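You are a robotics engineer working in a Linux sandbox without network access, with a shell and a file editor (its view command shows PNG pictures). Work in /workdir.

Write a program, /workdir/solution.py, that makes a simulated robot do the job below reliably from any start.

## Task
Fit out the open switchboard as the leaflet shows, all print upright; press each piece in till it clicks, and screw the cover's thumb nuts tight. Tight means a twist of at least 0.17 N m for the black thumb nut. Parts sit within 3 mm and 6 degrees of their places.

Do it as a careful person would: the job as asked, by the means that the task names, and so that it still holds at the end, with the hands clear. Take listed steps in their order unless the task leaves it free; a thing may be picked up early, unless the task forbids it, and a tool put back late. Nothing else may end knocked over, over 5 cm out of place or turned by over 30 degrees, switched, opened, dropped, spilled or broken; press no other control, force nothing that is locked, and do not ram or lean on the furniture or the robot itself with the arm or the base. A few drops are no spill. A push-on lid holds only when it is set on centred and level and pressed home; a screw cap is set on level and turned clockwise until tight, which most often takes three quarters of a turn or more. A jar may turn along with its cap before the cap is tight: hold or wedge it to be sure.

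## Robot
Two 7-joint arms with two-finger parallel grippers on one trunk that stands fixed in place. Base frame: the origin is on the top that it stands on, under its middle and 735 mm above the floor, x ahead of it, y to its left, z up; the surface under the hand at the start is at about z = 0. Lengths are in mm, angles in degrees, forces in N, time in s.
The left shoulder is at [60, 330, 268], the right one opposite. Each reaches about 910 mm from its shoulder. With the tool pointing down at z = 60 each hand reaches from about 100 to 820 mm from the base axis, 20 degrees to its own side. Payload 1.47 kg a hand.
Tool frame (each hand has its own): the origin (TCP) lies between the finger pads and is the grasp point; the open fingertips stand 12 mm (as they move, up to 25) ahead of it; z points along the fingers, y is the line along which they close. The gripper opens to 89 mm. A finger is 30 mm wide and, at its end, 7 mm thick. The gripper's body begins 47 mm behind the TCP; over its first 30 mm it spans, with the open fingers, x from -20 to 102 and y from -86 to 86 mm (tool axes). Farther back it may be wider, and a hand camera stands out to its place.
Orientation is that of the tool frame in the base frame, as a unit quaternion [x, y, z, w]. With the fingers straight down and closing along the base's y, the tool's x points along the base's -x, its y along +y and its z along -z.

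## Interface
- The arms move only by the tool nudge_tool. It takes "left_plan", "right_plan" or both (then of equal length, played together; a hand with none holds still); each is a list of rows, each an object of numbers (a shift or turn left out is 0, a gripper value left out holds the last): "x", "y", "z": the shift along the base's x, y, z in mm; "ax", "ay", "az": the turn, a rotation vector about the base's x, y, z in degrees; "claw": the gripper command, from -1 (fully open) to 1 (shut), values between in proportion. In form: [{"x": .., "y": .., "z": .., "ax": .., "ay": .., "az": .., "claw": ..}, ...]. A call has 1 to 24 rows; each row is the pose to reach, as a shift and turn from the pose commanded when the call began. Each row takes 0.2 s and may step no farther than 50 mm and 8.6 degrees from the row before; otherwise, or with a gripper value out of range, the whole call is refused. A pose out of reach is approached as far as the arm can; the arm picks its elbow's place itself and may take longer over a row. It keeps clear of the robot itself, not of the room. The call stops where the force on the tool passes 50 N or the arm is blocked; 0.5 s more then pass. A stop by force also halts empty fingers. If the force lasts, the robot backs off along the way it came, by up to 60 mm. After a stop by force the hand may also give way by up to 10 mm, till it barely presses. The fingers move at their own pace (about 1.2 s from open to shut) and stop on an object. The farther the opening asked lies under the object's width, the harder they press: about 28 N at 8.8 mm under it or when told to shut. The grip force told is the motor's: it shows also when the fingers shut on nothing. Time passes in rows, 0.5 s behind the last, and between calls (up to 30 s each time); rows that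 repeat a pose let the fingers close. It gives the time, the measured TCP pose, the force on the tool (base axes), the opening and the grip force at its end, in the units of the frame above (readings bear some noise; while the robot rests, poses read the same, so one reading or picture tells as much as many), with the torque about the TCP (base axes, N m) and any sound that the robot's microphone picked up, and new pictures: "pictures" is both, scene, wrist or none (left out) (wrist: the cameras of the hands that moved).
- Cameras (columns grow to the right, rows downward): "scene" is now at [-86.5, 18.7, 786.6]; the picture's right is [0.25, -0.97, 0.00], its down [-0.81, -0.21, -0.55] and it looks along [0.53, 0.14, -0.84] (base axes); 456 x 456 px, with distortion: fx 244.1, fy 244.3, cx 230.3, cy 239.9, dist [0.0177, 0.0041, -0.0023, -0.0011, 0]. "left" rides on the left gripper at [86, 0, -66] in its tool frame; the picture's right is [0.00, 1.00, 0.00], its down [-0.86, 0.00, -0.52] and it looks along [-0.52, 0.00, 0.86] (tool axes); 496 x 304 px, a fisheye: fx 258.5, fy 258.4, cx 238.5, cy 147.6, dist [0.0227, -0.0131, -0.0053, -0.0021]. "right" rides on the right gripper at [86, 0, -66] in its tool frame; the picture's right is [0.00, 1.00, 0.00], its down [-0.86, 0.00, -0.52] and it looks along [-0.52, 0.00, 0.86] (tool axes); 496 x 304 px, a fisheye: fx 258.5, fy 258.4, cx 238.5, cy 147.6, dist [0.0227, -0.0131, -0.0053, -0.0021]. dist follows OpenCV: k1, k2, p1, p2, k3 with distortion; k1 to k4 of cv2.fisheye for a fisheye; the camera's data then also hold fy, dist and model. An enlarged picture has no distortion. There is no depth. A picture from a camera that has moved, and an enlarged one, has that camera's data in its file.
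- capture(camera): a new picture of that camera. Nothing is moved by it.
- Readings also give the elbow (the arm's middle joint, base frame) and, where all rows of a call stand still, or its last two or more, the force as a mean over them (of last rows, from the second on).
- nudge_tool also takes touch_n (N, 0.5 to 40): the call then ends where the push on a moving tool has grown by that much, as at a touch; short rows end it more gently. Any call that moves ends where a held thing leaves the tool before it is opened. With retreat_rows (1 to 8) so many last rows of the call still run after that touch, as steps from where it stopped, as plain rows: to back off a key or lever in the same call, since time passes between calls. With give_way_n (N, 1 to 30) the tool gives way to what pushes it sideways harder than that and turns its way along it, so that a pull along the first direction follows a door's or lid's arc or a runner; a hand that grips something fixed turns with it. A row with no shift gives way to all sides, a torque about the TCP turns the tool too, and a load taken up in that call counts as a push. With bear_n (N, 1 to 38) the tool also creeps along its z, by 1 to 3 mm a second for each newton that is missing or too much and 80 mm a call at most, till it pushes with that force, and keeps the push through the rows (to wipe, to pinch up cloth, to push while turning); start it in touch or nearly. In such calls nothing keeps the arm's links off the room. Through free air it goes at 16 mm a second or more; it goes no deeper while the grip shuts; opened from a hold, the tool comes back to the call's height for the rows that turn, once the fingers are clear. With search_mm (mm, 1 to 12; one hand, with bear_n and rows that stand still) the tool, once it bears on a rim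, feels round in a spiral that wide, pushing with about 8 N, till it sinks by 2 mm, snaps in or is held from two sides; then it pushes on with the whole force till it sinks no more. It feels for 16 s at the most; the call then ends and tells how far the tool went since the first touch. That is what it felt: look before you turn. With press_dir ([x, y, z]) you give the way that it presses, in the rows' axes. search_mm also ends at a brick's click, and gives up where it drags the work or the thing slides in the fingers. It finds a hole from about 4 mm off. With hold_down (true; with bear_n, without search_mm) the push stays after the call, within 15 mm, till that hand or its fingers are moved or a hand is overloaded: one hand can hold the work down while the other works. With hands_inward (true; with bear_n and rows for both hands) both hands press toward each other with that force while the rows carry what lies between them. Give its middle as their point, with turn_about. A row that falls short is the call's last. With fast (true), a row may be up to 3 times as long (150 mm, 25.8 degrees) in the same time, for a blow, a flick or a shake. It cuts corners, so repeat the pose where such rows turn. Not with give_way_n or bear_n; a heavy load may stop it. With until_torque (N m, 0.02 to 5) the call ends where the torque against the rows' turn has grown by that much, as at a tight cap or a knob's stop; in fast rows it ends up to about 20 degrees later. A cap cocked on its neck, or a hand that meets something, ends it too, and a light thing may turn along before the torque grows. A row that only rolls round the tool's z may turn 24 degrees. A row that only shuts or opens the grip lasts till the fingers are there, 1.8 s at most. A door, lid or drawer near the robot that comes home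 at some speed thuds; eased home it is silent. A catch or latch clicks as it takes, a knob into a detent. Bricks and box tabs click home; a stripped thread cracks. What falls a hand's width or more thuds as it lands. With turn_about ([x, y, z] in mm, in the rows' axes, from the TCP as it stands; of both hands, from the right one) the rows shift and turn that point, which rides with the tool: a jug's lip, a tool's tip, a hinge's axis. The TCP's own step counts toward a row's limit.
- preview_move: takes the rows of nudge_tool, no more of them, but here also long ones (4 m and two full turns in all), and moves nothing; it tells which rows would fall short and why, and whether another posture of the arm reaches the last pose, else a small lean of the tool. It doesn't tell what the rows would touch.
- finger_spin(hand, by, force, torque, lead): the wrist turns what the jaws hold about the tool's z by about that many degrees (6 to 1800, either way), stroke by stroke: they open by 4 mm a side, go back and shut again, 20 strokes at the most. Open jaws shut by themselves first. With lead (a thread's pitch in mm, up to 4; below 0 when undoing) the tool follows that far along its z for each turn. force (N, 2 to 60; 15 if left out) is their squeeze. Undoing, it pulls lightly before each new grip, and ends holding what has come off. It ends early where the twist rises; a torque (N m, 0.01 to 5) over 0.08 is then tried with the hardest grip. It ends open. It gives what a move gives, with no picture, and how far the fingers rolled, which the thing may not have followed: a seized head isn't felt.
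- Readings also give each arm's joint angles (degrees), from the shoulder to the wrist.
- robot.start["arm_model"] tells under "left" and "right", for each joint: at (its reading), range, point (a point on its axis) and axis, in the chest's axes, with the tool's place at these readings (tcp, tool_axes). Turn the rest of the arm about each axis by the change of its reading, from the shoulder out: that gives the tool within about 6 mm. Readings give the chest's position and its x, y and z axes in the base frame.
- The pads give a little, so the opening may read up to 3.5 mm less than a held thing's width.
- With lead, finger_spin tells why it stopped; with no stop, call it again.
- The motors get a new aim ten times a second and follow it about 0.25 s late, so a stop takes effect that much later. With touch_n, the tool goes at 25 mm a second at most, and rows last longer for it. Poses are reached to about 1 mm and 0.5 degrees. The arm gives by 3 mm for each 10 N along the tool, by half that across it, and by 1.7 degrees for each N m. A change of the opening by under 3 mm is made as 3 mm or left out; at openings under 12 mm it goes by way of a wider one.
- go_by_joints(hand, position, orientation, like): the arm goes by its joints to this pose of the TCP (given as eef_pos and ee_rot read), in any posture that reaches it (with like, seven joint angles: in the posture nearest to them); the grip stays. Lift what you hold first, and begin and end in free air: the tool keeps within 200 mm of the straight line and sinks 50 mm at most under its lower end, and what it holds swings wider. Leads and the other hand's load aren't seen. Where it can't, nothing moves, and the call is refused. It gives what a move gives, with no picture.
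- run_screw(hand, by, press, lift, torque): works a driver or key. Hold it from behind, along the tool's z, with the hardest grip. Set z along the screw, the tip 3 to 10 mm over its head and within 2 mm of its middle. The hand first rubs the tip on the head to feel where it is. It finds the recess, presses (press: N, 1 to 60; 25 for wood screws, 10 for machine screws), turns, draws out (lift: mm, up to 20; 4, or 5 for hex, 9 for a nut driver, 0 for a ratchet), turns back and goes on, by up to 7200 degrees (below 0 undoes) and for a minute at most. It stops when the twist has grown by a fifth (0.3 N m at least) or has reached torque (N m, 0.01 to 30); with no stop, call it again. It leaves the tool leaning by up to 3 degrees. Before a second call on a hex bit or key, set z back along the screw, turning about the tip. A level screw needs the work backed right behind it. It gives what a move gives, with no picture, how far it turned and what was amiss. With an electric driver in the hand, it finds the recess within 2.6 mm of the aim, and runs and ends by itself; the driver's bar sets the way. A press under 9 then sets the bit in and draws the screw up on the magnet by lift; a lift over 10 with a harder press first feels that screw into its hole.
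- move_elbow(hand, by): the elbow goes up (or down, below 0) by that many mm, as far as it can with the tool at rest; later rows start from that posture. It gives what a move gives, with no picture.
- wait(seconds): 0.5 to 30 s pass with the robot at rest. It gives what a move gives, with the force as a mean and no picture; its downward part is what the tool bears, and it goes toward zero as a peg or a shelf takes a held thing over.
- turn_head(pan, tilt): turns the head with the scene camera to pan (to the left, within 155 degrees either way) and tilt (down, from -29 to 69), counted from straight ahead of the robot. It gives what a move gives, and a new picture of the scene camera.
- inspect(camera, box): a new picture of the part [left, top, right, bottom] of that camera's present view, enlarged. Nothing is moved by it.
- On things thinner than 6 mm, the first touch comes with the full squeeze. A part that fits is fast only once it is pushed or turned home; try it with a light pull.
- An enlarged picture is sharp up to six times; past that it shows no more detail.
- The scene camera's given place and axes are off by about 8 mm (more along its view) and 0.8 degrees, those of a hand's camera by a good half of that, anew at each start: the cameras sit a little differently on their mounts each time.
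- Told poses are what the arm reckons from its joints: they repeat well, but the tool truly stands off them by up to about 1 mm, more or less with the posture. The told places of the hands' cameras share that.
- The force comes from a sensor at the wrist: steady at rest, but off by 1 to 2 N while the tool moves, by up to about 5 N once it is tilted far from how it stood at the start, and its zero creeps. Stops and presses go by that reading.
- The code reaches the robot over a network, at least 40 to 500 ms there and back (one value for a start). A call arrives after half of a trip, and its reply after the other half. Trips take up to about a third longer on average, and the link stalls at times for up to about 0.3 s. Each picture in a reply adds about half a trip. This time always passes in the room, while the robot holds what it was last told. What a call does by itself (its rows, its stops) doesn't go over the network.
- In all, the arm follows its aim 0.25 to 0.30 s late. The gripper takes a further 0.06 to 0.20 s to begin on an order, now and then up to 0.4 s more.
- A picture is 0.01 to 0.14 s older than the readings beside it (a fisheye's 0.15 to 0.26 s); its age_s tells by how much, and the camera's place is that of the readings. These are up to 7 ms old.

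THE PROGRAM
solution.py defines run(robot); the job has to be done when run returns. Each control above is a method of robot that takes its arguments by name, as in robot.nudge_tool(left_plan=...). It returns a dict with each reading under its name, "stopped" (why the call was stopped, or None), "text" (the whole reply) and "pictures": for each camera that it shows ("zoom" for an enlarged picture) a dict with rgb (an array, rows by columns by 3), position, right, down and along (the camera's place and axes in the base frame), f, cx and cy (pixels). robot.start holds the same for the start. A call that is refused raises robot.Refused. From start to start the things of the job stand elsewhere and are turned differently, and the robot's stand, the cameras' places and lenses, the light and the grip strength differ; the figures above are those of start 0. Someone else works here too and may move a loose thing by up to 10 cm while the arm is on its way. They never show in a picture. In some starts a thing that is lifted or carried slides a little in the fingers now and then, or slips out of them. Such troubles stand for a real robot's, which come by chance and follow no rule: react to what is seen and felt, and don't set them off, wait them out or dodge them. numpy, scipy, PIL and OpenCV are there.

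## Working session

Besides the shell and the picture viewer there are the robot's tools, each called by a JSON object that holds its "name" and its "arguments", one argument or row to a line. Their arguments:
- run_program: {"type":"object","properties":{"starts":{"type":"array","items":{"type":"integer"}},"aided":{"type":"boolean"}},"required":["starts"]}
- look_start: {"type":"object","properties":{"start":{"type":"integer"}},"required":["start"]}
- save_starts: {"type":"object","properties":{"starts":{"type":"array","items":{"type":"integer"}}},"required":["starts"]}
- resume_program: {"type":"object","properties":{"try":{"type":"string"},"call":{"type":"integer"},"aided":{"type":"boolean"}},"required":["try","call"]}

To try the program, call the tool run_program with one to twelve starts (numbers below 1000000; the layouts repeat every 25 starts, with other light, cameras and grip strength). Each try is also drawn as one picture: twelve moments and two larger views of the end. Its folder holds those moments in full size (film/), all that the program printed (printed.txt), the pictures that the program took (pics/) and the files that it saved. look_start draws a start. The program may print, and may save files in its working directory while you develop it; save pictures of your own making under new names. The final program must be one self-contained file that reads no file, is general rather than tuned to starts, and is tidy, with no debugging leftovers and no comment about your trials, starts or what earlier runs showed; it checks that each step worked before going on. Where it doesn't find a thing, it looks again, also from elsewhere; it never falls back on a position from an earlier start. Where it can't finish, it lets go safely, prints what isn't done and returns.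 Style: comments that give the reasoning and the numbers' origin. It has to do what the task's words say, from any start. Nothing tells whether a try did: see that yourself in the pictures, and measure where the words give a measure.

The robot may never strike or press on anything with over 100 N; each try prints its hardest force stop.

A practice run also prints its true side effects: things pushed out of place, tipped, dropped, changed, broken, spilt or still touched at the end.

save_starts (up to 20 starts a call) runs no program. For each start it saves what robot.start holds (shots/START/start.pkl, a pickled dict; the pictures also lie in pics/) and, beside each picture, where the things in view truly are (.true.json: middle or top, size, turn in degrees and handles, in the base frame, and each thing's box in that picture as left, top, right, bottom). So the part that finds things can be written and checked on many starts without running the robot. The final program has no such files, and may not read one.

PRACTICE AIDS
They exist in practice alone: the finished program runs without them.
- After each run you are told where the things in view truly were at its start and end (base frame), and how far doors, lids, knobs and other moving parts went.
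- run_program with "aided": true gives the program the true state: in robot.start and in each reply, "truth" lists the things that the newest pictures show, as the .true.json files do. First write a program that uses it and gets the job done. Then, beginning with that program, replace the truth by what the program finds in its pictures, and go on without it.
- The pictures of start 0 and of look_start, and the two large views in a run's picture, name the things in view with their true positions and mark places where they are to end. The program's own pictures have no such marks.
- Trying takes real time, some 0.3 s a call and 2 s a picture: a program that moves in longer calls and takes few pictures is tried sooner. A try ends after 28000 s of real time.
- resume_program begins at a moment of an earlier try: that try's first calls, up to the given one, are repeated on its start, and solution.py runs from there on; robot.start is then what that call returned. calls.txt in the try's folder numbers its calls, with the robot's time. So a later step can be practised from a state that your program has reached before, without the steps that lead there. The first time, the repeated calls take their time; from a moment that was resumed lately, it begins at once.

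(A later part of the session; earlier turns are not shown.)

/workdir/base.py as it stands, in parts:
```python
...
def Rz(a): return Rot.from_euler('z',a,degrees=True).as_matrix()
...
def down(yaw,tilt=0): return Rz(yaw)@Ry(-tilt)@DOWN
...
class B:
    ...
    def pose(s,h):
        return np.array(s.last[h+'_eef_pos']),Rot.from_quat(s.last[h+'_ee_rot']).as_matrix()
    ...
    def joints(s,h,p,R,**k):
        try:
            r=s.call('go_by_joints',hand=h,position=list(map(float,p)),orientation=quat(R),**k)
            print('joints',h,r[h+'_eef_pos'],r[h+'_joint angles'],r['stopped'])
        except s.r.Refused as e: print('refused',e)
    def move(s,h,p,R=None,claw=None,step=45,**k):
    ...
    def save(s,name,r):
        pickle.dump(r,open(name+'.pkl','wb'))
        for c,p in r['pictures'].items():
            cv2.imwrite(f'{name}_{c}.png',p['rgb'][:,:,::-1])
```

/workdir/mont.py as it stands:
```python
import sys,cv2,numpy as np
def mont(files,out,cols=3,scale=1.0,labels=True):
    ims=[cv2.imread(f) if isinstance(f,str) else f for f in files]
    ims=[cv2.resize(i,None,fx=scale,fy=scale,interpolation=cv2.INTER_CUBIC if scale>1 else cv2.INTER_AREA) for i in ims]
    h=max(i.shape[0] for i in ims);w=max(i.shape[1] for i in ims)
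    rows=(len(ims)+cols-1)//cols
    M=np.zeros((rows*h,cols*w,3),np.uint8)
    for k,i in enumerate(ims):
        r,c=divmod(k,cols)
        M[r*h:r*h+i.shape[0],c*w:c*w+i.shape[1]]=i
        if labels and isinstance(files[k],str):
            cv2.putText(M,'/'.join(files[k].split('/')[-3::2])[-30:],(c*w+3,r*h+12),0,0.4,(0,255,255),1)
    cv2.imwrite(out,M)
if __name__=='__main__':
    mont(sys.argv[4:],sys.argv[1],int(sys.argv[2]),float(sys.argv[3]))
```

{"name": "run_program", "arguments": {
  "starts": [1,2,3,4,25]
}}

```text
start 1: the program ran to its end; ended at 8 s after 4 calls; force stops 0; side effects: none; picture: runs/006_start1/film.png
truly, at the start (base frame, mm): grey front cover middle [758.0, 568.0, 11.0], turned 135.0 degrees; cable entry plate middle [694.0, 367.0, 17.0], turned -64.0 degrees; red main switch middle [377.0, -45.0, 18.0], turned -33.0 degrees; black leakage switch middle [334.0, 71.0, 18.0], turned 60.0 degrees; surge protector base middle [170.0, 117.0, 18.0], turned -117.0 degrees; orange surge cartridge middle [277.0, -10.0, 7.0], turned 85.0 degrees; orange surge cartridge middle [191.0, 284.0, 7.0], turned 67.0 degrees; green circuit breaker middle [450.0, 11.0, 38.0], turned 48.0 degrees; green circuit breaker middle [261.0, 229.0, 38.0], turned 37.0 degrees; blue circuit breaker middle [497.0, 166.0, 38.0], turned 48.0 degrees; yellow circuit breaker middle [375.0, 141.0, 38.0], turned 43.0 degrees; blue circuit breaker middle [437.0, 154.0, 38.0], turned 56.0 degrees; yellow circuit breaker middle [328.0, 241.0, 38.0], turned 26.0 degrees; blue neutral bar middle [699.0, 233.0, 5.0], turned 34.0 degrees; green earth bar middle [570.0, 173.0, 5.0], turned -75.0 degrees; black thumb nut middle [731.0, 401.0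, 9.0], turned -169.0 degrees
truly, at the end (base frame, mm): grey front cover middle [758.0, 568.0, 11.0], turned 135.0 degrees; cable entry plate middle [694.0, 367.0, 17.0], turned -64.0 degrees; red main switch middle [377.0, -45.0, 18.0], turned -33.0 degrees; black leakage switch middle [334.0, 71.0, 18.0], turned 60.0 degrees; surge protector base middle [170.0, 117.0, 18.0], turned -117.0 degrees; orange surge cartridge middle [277.0, -10.0, 7.0], turned 85.0 degrees; orange surge cartridge middle [191.0, 284.0, 7.0], turned 67.0 degrees; green circuit breaker middle [450.0, 11.0, 38.0], turned 48.0 degrees; green circuit breaker middle [261.0, 229.0, 38.0], turned 37.0 degrees; blue circuit breaker middle [497.0, 166.0, 38.0], turned 48.0 degrees; yellow circuit breaker middle [375.0, 141.0, 38.0], turned 43.0 degrees; blue circuit breaker middle [437.0, 154.0, 38.0], turned 56.0 degrees; yellow circuit breaker middle [328.0, 241.0, 38.0], turned 26.0 degrees; blue neutral bar middle [699.0, 233.0, 5.0], turned 34.0 degrees; green earth bar middle [570.0, 173.0, 5.0], turned -75.0 degrees; black thumb nut middle [731.0, 401.0, 9.0], turned -169.0 degrees
move right [349.5, -200.6, 340.2] [33.7, -31.8, -7.0, 127.5, -3.6, 84.0, -152.1] None
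joints left [480.1, 439.8, 299.7] [-14.7, 8.0, 14.3, 97.0, -24.2, 98.4, -43.7] None

start 2: the program ran to its end; ended at 8 s after 4 calls; force stops 0; side effects: none; picture: runs/006_start2/film.png
truly, at the start (base frame, mm): grey front cover middle [770.0, 569.0, 11.0], turned 127.0 degrees; cable entry plate middle [730.0, 241.0, 17.0], turned -141.0 degrees; red main switch middle [305.0, 120.0, 38.0], turned 51.0 degrees; black leakage switch middle [338.0, -38.0, 18.0], turned -37.0 degrees; surge protector base middle [134.0, 181.0, 18.0], turned 120.0 degrees; orange surge cartridge middle [195.0, 123.0, 7.0], turned -132.0 degrees; orange surge cartridge middle [545.0, 150.0, 7.0], turned -49.0 degrees; green circuit breaker middle [458.0, 45.0, 38.0], turned 49.0 degrees; green circuit breaker middle [256.0, 223.0, 38.0], turned 54.0 degrees; blue circuit breaker middle [479.0, 80.0, 38.0], turned 44.0 degrees; yellow circuit breaker middle [340.0, 170.0, 38.0], turned 49.0 degrees; blue circuit breaker middle [416.0, 166.0, 38.0], turned 42.0 degrees; yellow circuit breaker middle [260.0, 302.0, 38.0], turned 59.0 degrees; blue neutral bar middle [625.0, 242.0, 5.0], turned -141.0 degrees; green earth bar middle [417.0, -73.0, 5.0], turned -127.0 degrees; black thumb nut middle [545.0, 224.0, 9.0], turned -44.0 degrees
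truly, at the end (base frame, mm): grey front cover middle [770.0, 569.0, 11.0], turned 127.0 degrees; cable entry plate middle [730.0, 241.0, 17.0], turned -141.0 degrees; red main switch middle [305.0, 120.0, 38.0], turned 51.0 degrees; black leakage switch middle [338.0, -38.0, 18.0], turned -37.0 degrees; surge protector base middle [134.0, 181.0, 18.0], turned 120.0 degrees; orange surge cartridge middle [195.0, 123.0, 7.0], turned -132.0 degrees; orange surge cartridge middle [545.0, 150.0, 7.0], turned -49.0 degrees; green circuit breaker middle [458.0, 45.0, 38.0], turned 49.0 degrees; green circuit breaker middle [256.0, 223.0, 38.0], turned 54.0 degrees; blue circuit breaker middle [479.0, 80.0, 38.0], turned 44.0 degrees; yellow circuit breaker middle [340.0, 170.0, 38.0], turned 49.0 degrees; blue circuit breaker middle [416.0, 166.0, 38.0], turned 42.0 degrees; yellow circuit breaker middle [260.0, 302.0, 38.0], turned 59.0 degrees; blue neutral bar middle [625.0, 242.0, 5.0], turned -141.0 degrees; green earth bar middle [417.0, -73.0, 5.0], turned -127.0 degrees; black thumb nut middle [545.0, 224.0, 9.0], turned -44.0 degrees
move right [350.6, -198.9, 340.6] [32.0, -31.2, -5.6, 127.0, -2.9, 84.0, -152.6] None
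joints left [480.1, 439.6, 299.9] [-11.6, 8.0, 11.0, 97.0, -24.1, 98.3, -43.9] None

start 3: the program ran to its end; ended at 7 s after 4 calls; force stops 0; side effects: none; picture: runs/006_start3/film.png
truly, at the start (base frame, mm): grey front cover middle [743.0, 614.0, 11.0], turned 138.0 degrees; cable entry plate middle [726.0, 403.0, 17.0], turned 175.0 degrees; red main switch middle [563.0, 148.0, 18.0], turned -17.0 degrees; black leakage switch middle [320.0, 58.0, 18.0], turned -123.0 degrees; surge protector base middle [151.0, 121.0, 18.0], turned -131.0 degrees; orange surge cartridge middle [317.0, -109.0, 7.0], turned -118.0 degrees; orange surge cartridge middle [403.0, -12.0, 7.0], turned 97.0 degrees; green circuit breaker middle [429.0, 19.0, 38.0], turned 45.0 degrees; green circuit breaker middle [267.0, 225.0, 38.0], turned 46.0 degrees; blue circuit breaker middle [463.0, 60.0, 38.0], turned 35.0 degrees; yellow circuit breaker middle [513.0, 77.0, 38.0], turned 36.0 degrees; blue circuit breaker middle [428.0, 193.0, 38.0], turned 61.0 degrees; yellow circuit breaker middle [392.0, 147.0, 38.0], turned 24.0 degrees; blue neutral bar middle [635.0, 293.0, 5.0], turned 4.0 degrees; green earth bar middle [546.0, 243.0, 5.0], turned 34.0 degrees; black thumb nut middle [723.0, 233.0, 9.0], turned -101.0 degrees
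truly, at the end (base frame, mm): grey front cover middle [743.0, 614.0, 11.0], turned 138.0 degrees; cable entry plate middle [726.0, 403.0, 17.0], turned 175.0 degrees; red main switch middle [563.0, 148.0, 18.0], turned -17.0 degrees; black leakage switch middle [320.0, 58.0, 18.0], turned -123.0 degrees; surge protector base middle [151.0, 121.0, 18.0], turned -131.0 degrees; orange surge cartridge middle [317.0, -109.0, 7.0], turned -118.0 degrees; orange surge cartridge middle [403.0, -12.0, 7.0], turned 97.0 degrees; green circuit breaker middle [429.0, 19.0, 38.0], turned 45.0 degrees; green circuit breaker middle [267.0, 225.0, 38.0], turned 46.0 degrees; blue circuit breaker middle [463.0, 60.0, 38.0], turned 35.0 degrees; yellow circuit breaker middle [513.0, 77.0, 38.0], turned 36.0 degrees; blue circuit breaker middle [428.0, 193.0, 38.0], turned 61.0 degrees; yellow circuit breaker middle [392.0, 147.0, 38.0], turned 24.0 degrees; blue neutral bar middle [635.0, 293.0, 5.0], turned 4.0 degrees; green earth bar middle [546.0, 243.0, 5.0], turned 34.0 degrees; black thumb nut middle [723.0, 233.0, 9.0], turned -101.0 degrees
move right [350.1, -200.1, 339.8] [23.7, -31.3, 0.3, 127.4, 0.2, 83.9, -156.1] None
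joints left [479.8, 439.9, 300.3] [-12.0, 7.8, 11.4, 97.2, -24.0, 98.1, -44.2] None

start 4: the program ran to its end; ended at 8 s after 4 calls; force stops 0; side effects: none; picture: runs/006_start4/film.png
truly, at the start (base frame, mm): grey front cover middle [738.0, 613.0, 11.0], turned 132.0 degrees; cable entry plate middle [739.0, 375.0, 17.0], turned -149.0 degrees; red main switch middle [292.0, 113.0, 38.0], turned 58.0 degrees; black leakage switch middle [330.0, 13.0, 18.0], turned -44.0 degrees; surge protector base middle [202.0, 331.0, 18.0], turned 165.0 degrees; orange surge cartridge middle [410.0, -50.0, 7.0], turned 58.0 degrees; orange surge cartridge middle [510.0, 172.0, 7.0], turned 67.0 degrees; green circuit breaker middle [419.0, 32.0, 38.0], turned 48.0 degrees; green circuit breaker middle [315.0, 197.0, 38.0], turned 53.0 degrees; blue circuit breaker middle [496.0, 77.0, 38.0], turned 82.0 degrees; yellow circuit breaker middle [380.0, 125.0, 38.0], turned 45.0 degrees; blue circuit breaker middle [431.0, 147.0, 38.0], turned 59.0 degrees; yellow circuit breaker middle [323.0, 374.0, 38.0], turned 59.0 degrees; blue neutral bar middle [615.0, 152.0, 5.0], turned -136.0 degrees; green earth bar middle [671.0, 253.0, 5.0], turned 59.0 degrees; black thumb nut middle [514.0, 585.0, 9.0], turned 176.0 degrees
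truly, at the end (base frame, mm): grey front cover middle [738.0, 613.0, 11.0], turned 132.0 degrees; cable entry plate middle [739.0, 375.0, 17.0], turned -149.0 degrees; red main switch middle [292.0, 113.0, 38.0], turned 58.0 degrees; black leakage switch middle [330.0, 13.0, 18.0], turned -44.0 degrees; surge protector base middle [202.0, 331.0, 18.0], turned 165.0 degrees; orange surge cartridge middle [410.0, -50.0, 7.0], turned 58.0 degrees; orange surge cartridge middle [510.0, 172.0, 7.0], turned 67.0 degrees; green circuit breaker middle [419.0, 32.0, 38.0], turned 48.0 degrees; green circuit breaker middle [315.0, 197.0, 38.0], turned 53.0 degrees; blue circuit breaker middle [496.0, 77.0, 38.0], turned 82.0 degrees; yellow circuit breaker middle [380.0, 125.0, 38.0], turned 45.0 degrees; blue circuit breaker middle [431.0, 147.0, 38.0], turned 59.0 degrees; yellow circuit breaker middle [323.0, 374.0, 38.0], turned 59.0 degrees; blue neutral bar middle [615.0, 152.0, 5.0], turned -136.0 degrees; green earth bar middle [671.0, 253.0, 5.0], turned 59.0 degrees; black thumb nut middle [514.0, 585.0, 9.0], turned 176.0 degrees
move right [350.5, -199.5, 340.1] [33.2, -31.4, -6.6, 127.1, -3.5, 84.1, -152.2] None
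joints left [480.0, 440.1, 300.0] [-14.4, 7.8, 13.8, 97.3, -24.1, 98.0, -43.7] None

start 25: the program ran to its end; ended at 7 s after 4 calls; force stops 0; side effects: none; picture: runs/006_start25/film.png
truly, at the start (base frame, mm): grey front cover middle [738.0, 578.0, 11.0], turned 135.0 degrees; cable entry plate middle [647.0, 258.0, 17.0], turned 45.0 degrees; red main switch middle [291.0, 101.0, 18.0], turned -5.0 degrees; black leakage switch middle [301.0, -111.0, 18.0], turned 158.0 degrees; surge protector base middle [202.0, 191.0, 18.0], turned 71.0 degrees; orange surge cartridge middle [348.0, -18.0, 7.0], turned 65.0 degrees; orange surge cartridge middle [655.0, 147.0, 7.0], turned -105.0 degrees; green circuit breaker middle [456.0, 20.0, 38.0], turned 61.0 degrees; green circuit breaker middle [293.0, 225.0, 38.0], turned 40.0 degrees; blue circuit breaker middle [492.0, 52.0, 38.0], turned 47.0 degrees; yellow circuit breaker middle [398.0, 117.0, 38.0], turned 42.0 degrees; blue circuit breaker middle [380.0, 241.0, 38.0], turned 50.0 degrees; yellow circuit breaker middle [312.0, 314.0, 38.0], turned 32.0 degrees; blue neutral bar middle [497.0, 135.0, 5.0], turned 52.0 degrees; green earth bar middle [542.0, 215.0, 5.0], turned -171.0 degrees; black thumb nut middle [820.0, 369.0, 9.0], turned 63.0 degrees
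truly, at the end (base frame, mm): grey front cover middle [738.0, 578.0, 11.0], turned 135.0 degrees; cable entry plate middle [647.0, 258.0, 17.0], turned 45.0 degrees; red main switch middle [291.0, 101.0, 18.0], turned -5.0 degrees; black leakage switch middle [301.0, -111.0, 18.0], turned 158.0 degrees; surge protector base middle [202.0, 191.0, 18.0], turned 71.0 degrees; orange surge cartridge middle [348.0, -18.0, 7.0], turned 65.0 degrees; orange surge cartridge middle [655.0, 147.0, 7.0], turned -105.0 degrees; green circuit breaker middle [456.0, 20.0, 38.0], turned 61.0 degrees; green circuit breaker middle [293.0, 225.0, 38.0], turned 40.0 degrees; blue circuit breaker middle [492.0, 52.0, 38.0], turned 47.0 degrees; yellow circuit breaker middle [398.0, 117.0, 38.0], turned 42.0 degrees; blue circuit breaker middle [380.0, 241.0, 38.0], turned 50.0 degrees; yellow circuit breaker middle [312.0, 314.0, 38.0], turned 32.0 degrees; blue neutral bar middle [497.0, 135.0, 5.0], turned 52.0 degrees; green earth bar middle [542.0, 215.0, 5.0], turned -171.0 degrees; black thumb nut middle [820.0, 369.0, 9.0], turned 63.0 degrees
move right [349.3, -200.4, 339.8] [21.7, -31.5, 1.8, 127.5, 1.0, 83.8, -156.9] None
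joints left [479.8, 439.5, 300.4] [-11.7, 7.7, 11.0, 97.3, -23.9, 98.0, -44.0] None
```

```bash
cd /workdir; python3 mont.py v/a.png 3 1.2 runs/006*/z00_zoom.png runs/006_start1/l1_left.png
```

```text
(no output)
```

View /workdir/v/a.png

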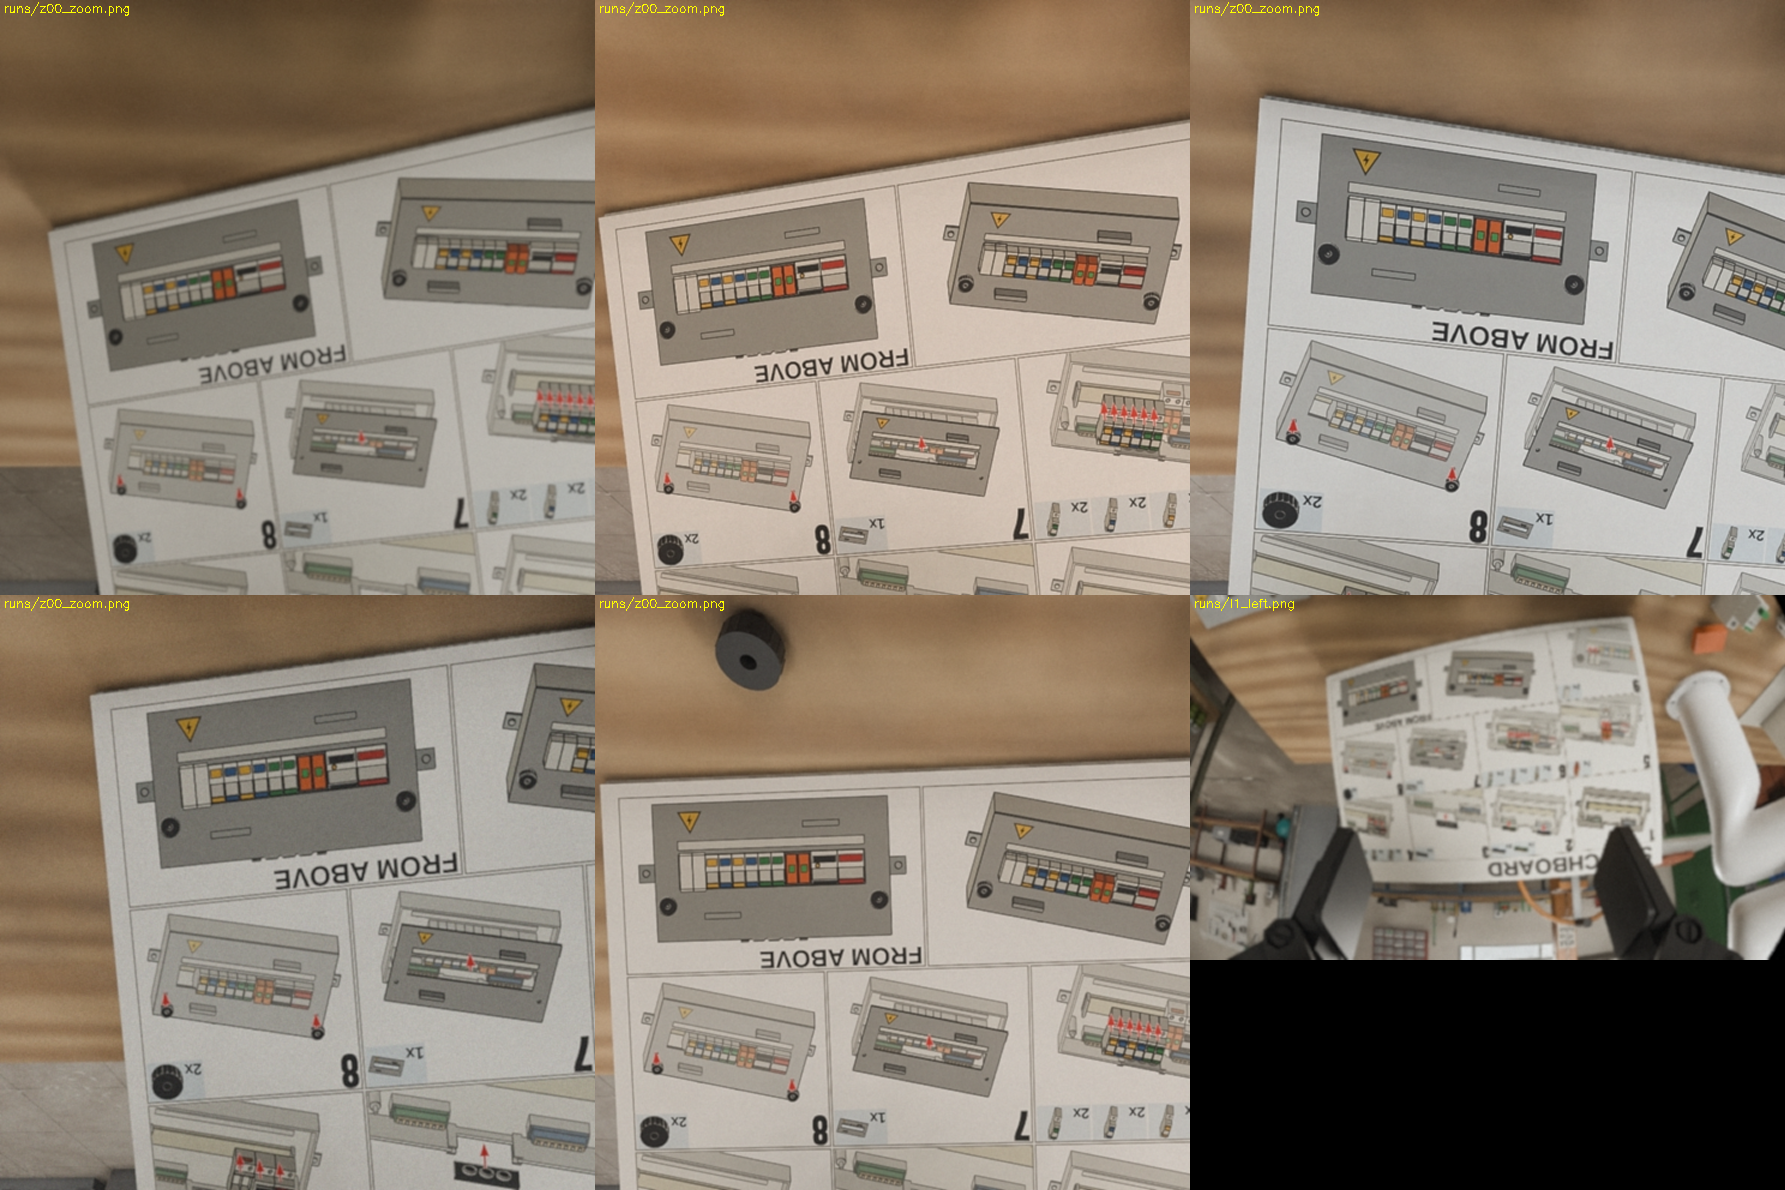

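```bash
cd /workdir
cat > lay.py <<'EOF'
import json,cv2,numpy as np,collections
def truth(s):
    T={}
    for c in ('scene','left','right'):
        for t in json.load(open(f'shots/{s}/pics/000_{c}.true.json'))['things']:
            T[(t['name'],tuple(t['centre']))]=t
    return list(T.values())
if __name__=='__main__':
    D=collections.defaultdict(list)
    for s in range(25):
        T=truth(s)
        print(s,len(T),''.join(t['name'][0] for t in T if 'breaker' in t['name']),end=' | ')
        for t in T: D[t['name']].append((s,t))
    print()
    for n,L in D.items():
        c=np.array([t['centre'] for s,t in L])
        u=(c[:,0]+c[:,1])*.7071;v=(c[:,1]-c[:,0])*.7071
        print(n,len(L),'u',u.min().round(),u.max().round(),'v',v.min().round(),v.max().round())
        print('    poses',dict(collections.Counter((t['tilt'],tuple(t['foot_top_z'])) for s,t in L)))
        print('    odd',[(s,t['tilt'],t['foot_top_z']) for s,t in L if t['tilt'] not in (0,90) or t['foot_top_z'][0]>1])
        print('    yaw',sorted(int(t['yaw']) for s,t in L))
EOF
python3 lay.py
```

```text
0 16 ggbyby | 1 16 ggbyby | 2 16 ggbyby | 3 16 ggbyby | 4 16 ggbyby | 5 16 ggbyby | 6 16 ggbyby | 7 16 ggbyby | 8 16 ggbyby | 9 16 ggbyby | 10 16 ggbyby | 11 16 ggbyby | 12 16 ggbyby | 13 16 ggbyby | 14 16 ggbyby | 15 16 ggbyby | 16 16 ggbyby | 17 16 ggbyby | 18 16 ggbyby | 19 16 ggbyby | 20 16 ggbyby | 21 16 ggbyby | 22 16 ggbyby | 23 16 ggbyby | 24 16 ggbyby | 
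grey front cover 25 u 919.0 974.0 v -191.0 -12.0
    poses {(0, (0.0, 22.0)): 25}
    odd []
    yaw [-49, -44, 127, 127, 129, 132, 132, 133, 133, 133, 134, 135, 135, 135, 135, 135, 135, 135, 135, 135, 136, 138, 138, 139, 140]
cable entry plate 25 u 505.0 846.0 v -356.0 -55.0
    poses {(0, (0.0, 35.0)): 18, (0, (4.0, 39.0)): 5, (91, (0.0, 11.0)): 1, (4, (0.0, 39.0)): 1}
    odd [(7, 0, [4.0, 39.0]), (12, 0, [4.0, 39.0]), (14, 0, [4.0, 39.0]), (19, 91, [0.0, 11.0]), (20, 0, [4.0, 39.0]), (21, 4, [0.0, 39.0]), (23, 0, [4.0, 39.0])]
    yaw [-157, -149, -141, -137, -133, -128, -113, -105, -76, -64, -30, 18, 34, 36, 37, 45, 57, 62, 76, 79, 122, 134, 136, 140, 175]
red main switch 25 u 197.0 503.0 v -342.0 85.0
    poses {(90, (0.0, 36.0)): 15, (0, (0.0, 75.0)): 10}
    odd []
    yaw [-145, -131, -122, -33, -26, -17, -12, -12, -5, 15, 23, 25, 33, 35, 45, 50, 51, 54, 58, 60, 112, 135, 166, 174, 179]
black leakage switch 25 u 134.0 286.0 v -308.0 86.0
    poses {(90, (0.0, 36.0)): 22, (0, (0.0, 75.0)): 3}
    odd []
    yaw [-176, -156, -137, -123, -110, -62, -45, -44, -37, -14, 0, 10, 23, 34, 44, 45, 49, 55, 60, 68, 93, 123, 131, 133, 158]
surge protector base 25 u 158.0 484.0 v -245.0 91.0
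    poses {(90, (0.0, 36.0)): 22, (0, (0.0, 56.0)): 3}
    odd []
    yaw [-176, -131, -125, -122, -117, -64, -46, 3, 26, 30, 36, 44, 45, 62, 71, 78, 120, 137, 140, 141, 143, 143, 145, 146, 165]
orange surge cartridge 50 u 137.0 667.0 v -359.0 97.0
    poses {(90, (0.0, 14.0)): 49, (0, (0.0, 50.0)): 1}
    odd []
    yaw [-176, -158, -150, -150, -146, -146, -138, -134, -133, -132, -128, -126, -118, -110, -105, -104, -90, -81, -69, -67, -49, -41, -39, -33, -26, -16, -13, 12, 22, 23, 23, 42, 48, 58, 58, 61, 65, 67, 67, 75, 85, 97, 108, 109, 115, 134, 135, 147, 153, 156]
green circuit breaker 50 u 302.0 472.0 v -313.0 42.0
    poses {(0, (0.0, 75.0)): 49, (1, (0.0, 77.0)): 1}
    odd [(23, 1, [0.0, 77.0])]
    yaw [8, 11, 25, 29, 33, 35, 36, 37, 39, 39, 39, 40, 40, 41, 41, 42, 43, 43, 43, 44, 44, 44, 44, 45, 45, 45, 45, 45, 46, 46, 46, 46, 46, 47, 48, 48, 48, 49, 49, 49, 53, 53, 54, 54, 57, 58, 61, 62, 62, 65]
blue circuit breaker 50 u 358.0 469.0 v -313.0 -98.0
    poses {(0, (0.0, 75.0)): 49, (8, (0.0, 77.0)): 1}
    odd [(0, 8, [0.0, 77.0])]
    yaw [14, 16, 17, 18, 27, 30, 30, 32, 33, 34, 35, 35, 35, 37, 37, 39, 40, 40, 42, 44, 44, 44, 44, 45, 45, 45, 45, 46, 46, 46, 47, 47, 48, 48, 48, 48, 49, 50, 50, 52, 52, 53, 56, 56, 58, 59, 61, 65, 69, 82]
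yellow circuit breaker 50 u 322.0 493.0 v -308.0 38.0
    poses {(0, (0.0, 75.0)): 49, (0, (1.0, 76.0)): 1}
    odd []
    yaw [19, 22, 24, 26, 28, 30, 32, 34, 35, 36, 37, 37, 38, 39, 39, 41, 42, 42, 42, 43, 44, 44, 44, 44, 45, 45, 45, 45, 46, 46, 47, 47, 47, 48, 48, 49, 49, 49, 49, 50, 50, 51, 51, 52, 52, 53, 53, 58, 59, 59]
blue neutral bar 25 u 225.0 749.0 v -361.0 -80.0
    poses {(90, (0.0, 11.0)): 24, (0, (0.0, 22.0)): 1}
    odd []
    yaw [-170, -147, -141, -136, -132, -130, -111, -92, -92, -54, -48, -37, -33, 0, 4, 32, 33, 34, 47, 52, 63, 65, 73, 81, 128]
green earth bar 25 u 161.0 697.0 v -346.0 84.0
    poses {(90, (0.0, 11.0)): 25}
    odd []
    yaw [-171, -153, -131, -128, -127, -127, -124, -116, -97, -90, -76, -75, -46, -9, 34, 38, 45, 59, 67, 83, 100, 145, 151, 160, 166]
black thumb nut 24 u 371.0 856.0 v -346.0 50.0
    poses {(0, (0.0, 17.0)): 24}
    odd []
    yaw [-169, -167, -126, -113, -101, -98, -69, -55, -48, -47, -44, -24, 3, 5, 8, 20, 42, 63, 64, 68, 74, 80, 151, 176]
white blanking piece 1 u 175.0 175.0 v -104.0 -104.0
    poses {(90, (0.0, 17.0)): 1}
    odd []
    yaw [-136]
```

```bash
cd /workdir; cat >> base.py <<'EOF'
CAMP=np.array([86.,0,-66])
def fish(p,P):
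    q=(np.atleast_2d(P)-p['position'])@np.array([p['right'],p['down'],p['along']]).T
    r=np.hypot(q[:,0],q[:,1])+1e-9; t=np.arctan2(r,q[:,2]); k=p['dist']
    td=t*(1+k[0]*t**2+k[1]*t**4+k[2]*t**6+k[3]*t**8)
    return np.c_[q[:,0]/r*td*p['f']+p['cx'],q[:,1]/r*td*p['fy']+p['cy']]
def uv(u,v,z=0): return np.array([(u-v)*.70711,(u+v)*.70711,z])
class C(B):
    def __init__(s,robot):
        B.__init__(s,robot); s.cam={}
        for h in('left','right'):
            p=robot.start['pictures'][h]; t,R=s.pose(h)
            s.cam[h]=(R.T@(p['position']-t),R.T@np.array([p['right'],p['down'],p['along']]).T,p)
    def now(s,h):
        t,R=s.pose(h); c,A,p=s.cam[h]; A=R@A
        return dict(p,position=t+R@c,right=A[:,0],down=A[:,1],along=A[:,2])
    def aim(s,target,dist,yaw,lean,up=8):
        # camera `dist` from target, sight line leaning `lean` from vertical; target `up` deg above picture centre
        R=down(yaw,lean-31+up); d=Rz(yaw)@np.array([np.sin(np.radians(lean)),0,-np.cos(np.radians(lean))])
        return np.array(target)-d*dist-R@CAMP,R
    def zoom(s,h,P,size,name):
        c=s.now(h); x,y=fish(c,P)[0]; w=size/np.linalg.norm(P-c['position'])*c['f']/2
        box=[int(max(0,x-w)),int(max(0,y-w)),int(min(496,x+w)),int(min(304,y+w))]
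        try: r=s.r.inspect(camera=h,box=box)
        except s.r.Refused as e: print(name,box,e); return
        r['tool']=s.pose(h); r['hand']=h; r['q']=s.last[h+'_joint angles']; s.save(name,r)
EOF
cat base.py > solution.py; cat >> solution.py <<'EOF'
def run(robot):
    b=C(robot)
    b.move('right',[250,-380,340])
    c=np.array([510,385,20.])
    k=0
    for yaw,lean,dist in [(-45,0,420),(-135,0,420),(135,0,420),(135,40,330),(60,35,360),(-135,35,360),(-45,35,360)]:
        b.joints('left',*b.aim(c,dist,yaw,lean))
        b.zoom('left',c,420,f'box{k}')
        if lean in(0,40) and yaw!=-135:
            for j,du in enumerate((-115,0,115)):
                b.zoom('left',c+uv(du,45,10),140,f'box{k}_{j}')
        else:
            for j,du in enumerate((-90,90)):
                b.zoom('left',c+uv(du,0,10),220,f'box{k}_{j}')
        k+=1
EOF
```

```text
(no output)
```

{"name": "run_program", "arguments": {
  "starts": [2]
}}

```text
start 2: the program ran to its end; ended at 30 s after 32 calls; force stops 0; side effects: none; picture: runs/007_start2/film.png
truly, at the start (base frame, mm): grey front cover middle [770.0, 569.0, 11.0], turned 127.0 degrees; cable entry plate middle [730.0, 241.0, 17.0], turned -141.0 degrees; red main switch middle [305.0, 120.0, 38.0], turned 51.0 degrees; black leakage switch middle [338.0, -38.0, 18.0], turned -37.0 degrees; surge protector base middle [134.0, 181.0, 18.0], turned 120.0 degrees; orange surge cartridge middle [195.0, 123.0, 7.0], turned -132.0 degrees; orange surge cartridge middle [545.0, 150.0, 7.0], turned -49.0 degrees; green circuit breaker middle [458.0, 45.0, 38.0], turned 49.0 degrees; green circuit breaker middle [256.0, 223.0, 38.0], turned 54.0 degrees; blue circuit breaker middle [479.0, 80.0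, 38.0], turned 44.0 degrees; yellow circuit breaker middle [340.0, 170.0, 38.0], turned 49.0 degrees; blue circuit breaker middle [416.0, 166.0, 38.0], turned 42.0 degrees; yellow circuit breaker middle [260.0, 302.0, 38.0], turned 59.0 degrees; blue neutral bar middle [625.0, 242.0, 5.0], turned -141.0 degrees; green earth bar middle [417.0, -73.0, 5.0], turned -127.0 degrees; black thumb nut middle [545.0, 224.0, 9.0], turned -44.0 degrees
truly, at the end (base frame, mm): grey front cover middle [770.0, 569.0, 11.0], turned 127.0 degrees; cable entry plate middle [730.0, 241.0, 17.0], turned -141.0 degrees; red main switch middle [305.0, 120.0, 38.0], turned 51.0 degrees; black leakage switch middle [338.0, -38.0, 18.0], turned -37.0 degrees; surge protector base middle [134.0, 181.0, 18.0], turned 120.0 degrees; orange surge cartridge middle [195.0, 123.0, 7.0], turned -132.0 degrees; orange surge cartridge middle [545.0, 150.0, 7.0], turned -49.0 degrees; green circuit breaker middle [458.0, 45.0, 38.0], turned 49.0 degrees; green circuit breaker middle [256.0, 223.0, 38.0], turned 54.0 degrees; blue circuit breaker middle [479.0, 80.0, 38.0], turned 44.0 degrees; yellow circuit breaker middle [340.0, 170.0, 38.0], turned 49.0 degrees; blue circuit breaker middle [416.0, 166.0, 38.0], turned 42.0 degrees; yellow circuit breaker middle [260.0, 302.0, 38.0], turned 59.0 degrees; blue neutral bar middle [625.0, 242.0, 5.0], turned -141.0 degrees; green earth bar middle [417.0, -73.0, 5.0], turned -127.0 degrees; black thumb nut middle [545.0, 224.0, 9.0], turned -44.0 degrees
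move right [250.5, -379.7, 340.7] [36.8, -65.2, -23.2, 138.3, -21.6, 104.0, -158.9] None
joints left [548.1, 347.5, 345.4] [2.8, 18.0, 3.8, 74.2, -16.0, 105.6, 139.9] None
joints left [471.7, 347.2, 345.7] [44.2, -29.5, -28.8, 126.1, -36.2, 72.1, 71.2] None
joints left [472.3, 423.0, 346.0] [63.8, -56.0, -57.2, 120.1, -33.6, 76.1, -29.0] None
joints left [588.1, 305.9, 234.3] [9.2, 22.3, -2.4, 85.5, -9.6, 85.7, -36.5] None
joints left [455.5, 290.6, 268.0] [53.3, -23.2, -35.9, 129.5, -27.3, 69.6, -91.0] None
joints left [586.4, 462.1, 268.1] [1.0, 24.3, -23.5, 78.8, 14.3, 90.0, 22.1] None
joints left [432.6, 461.3, 268.0] [-39.0, -19.7, 11.9, 131.1, 17.4, 65.3, 100.4] None
```

```bash
cd /workdir; R=runs/007_start2; python3 mont.py v/a.png 4 1 $R/box?_zoom.png
```

```text
(no output)
```

View /workdir/v/a.png

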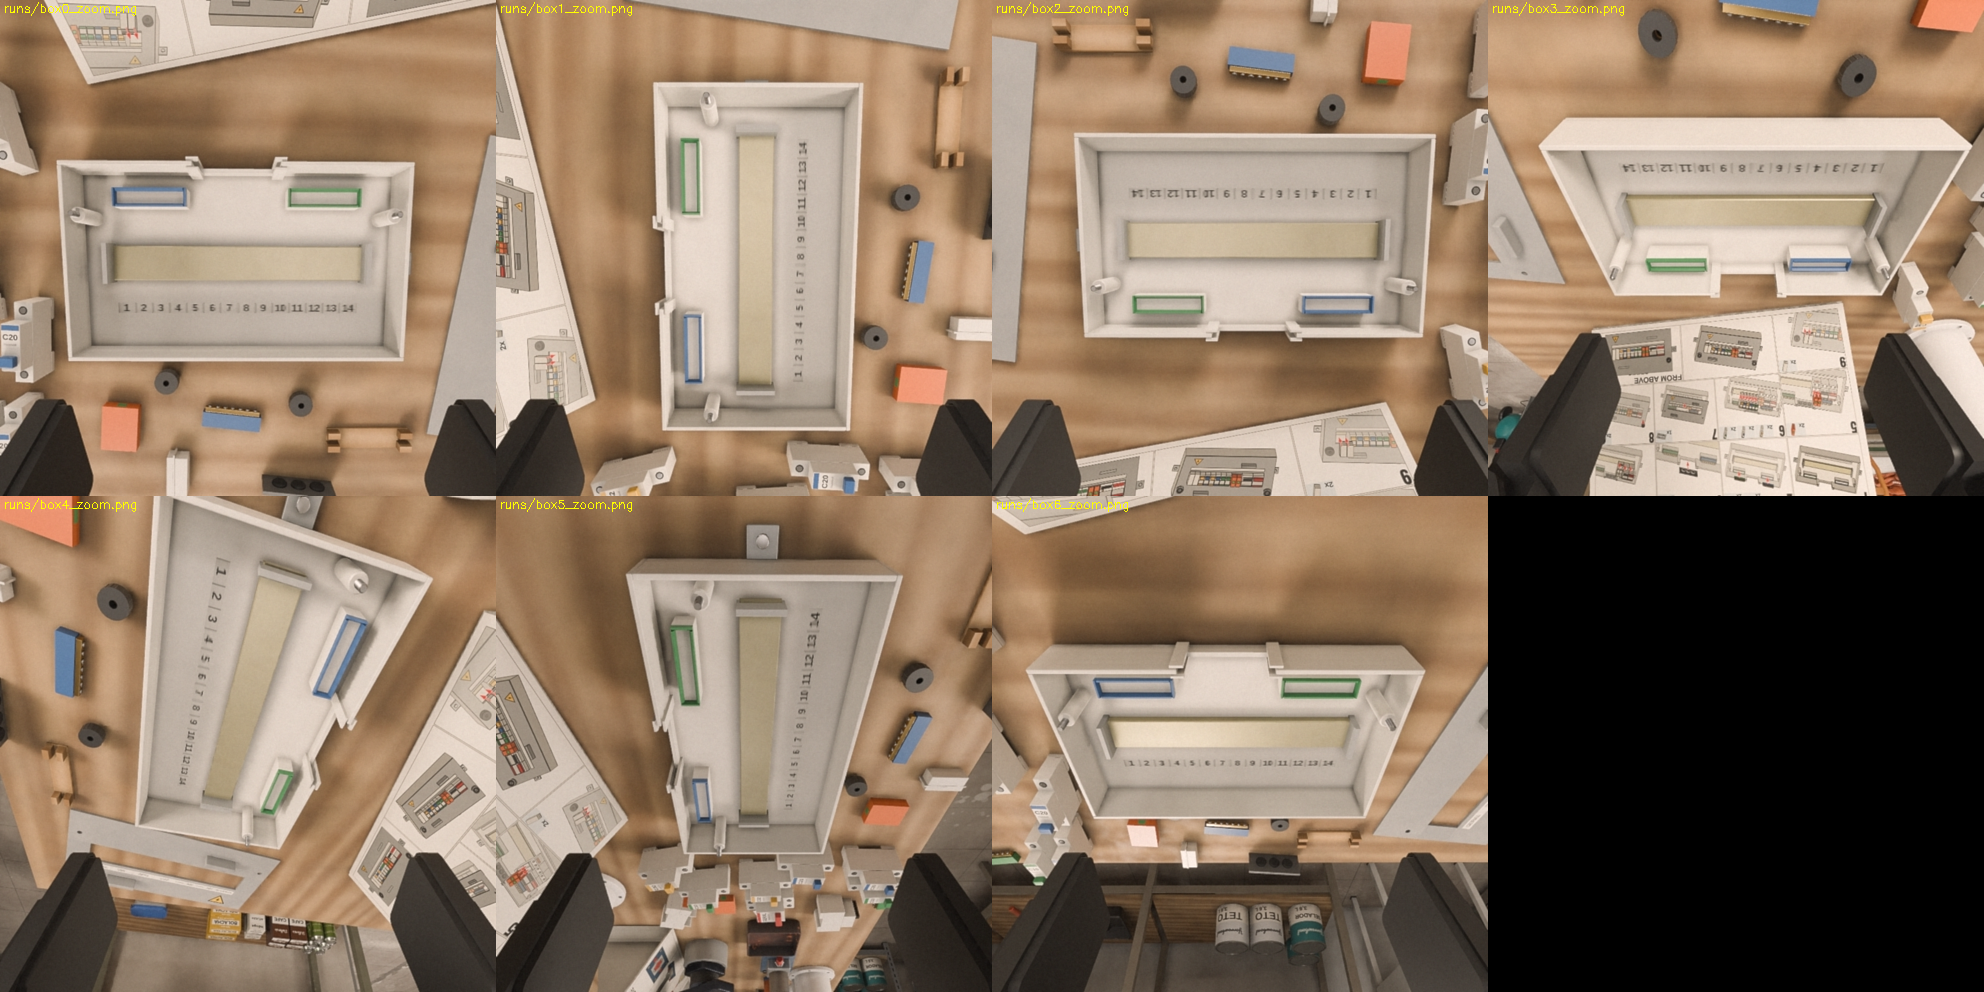

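```bash
cd /workdir; R=runs/007_start2; python3 mont.py v/a.png 4 1 $R/box0_?_zoom.png $R/box6_0_zoom.png $R/box3_?_zoom.png $R/box6_1_zoom.png  $R/box5_?_zoom.png $R/box4_?_zoom.png
```

```text
(no output)
```

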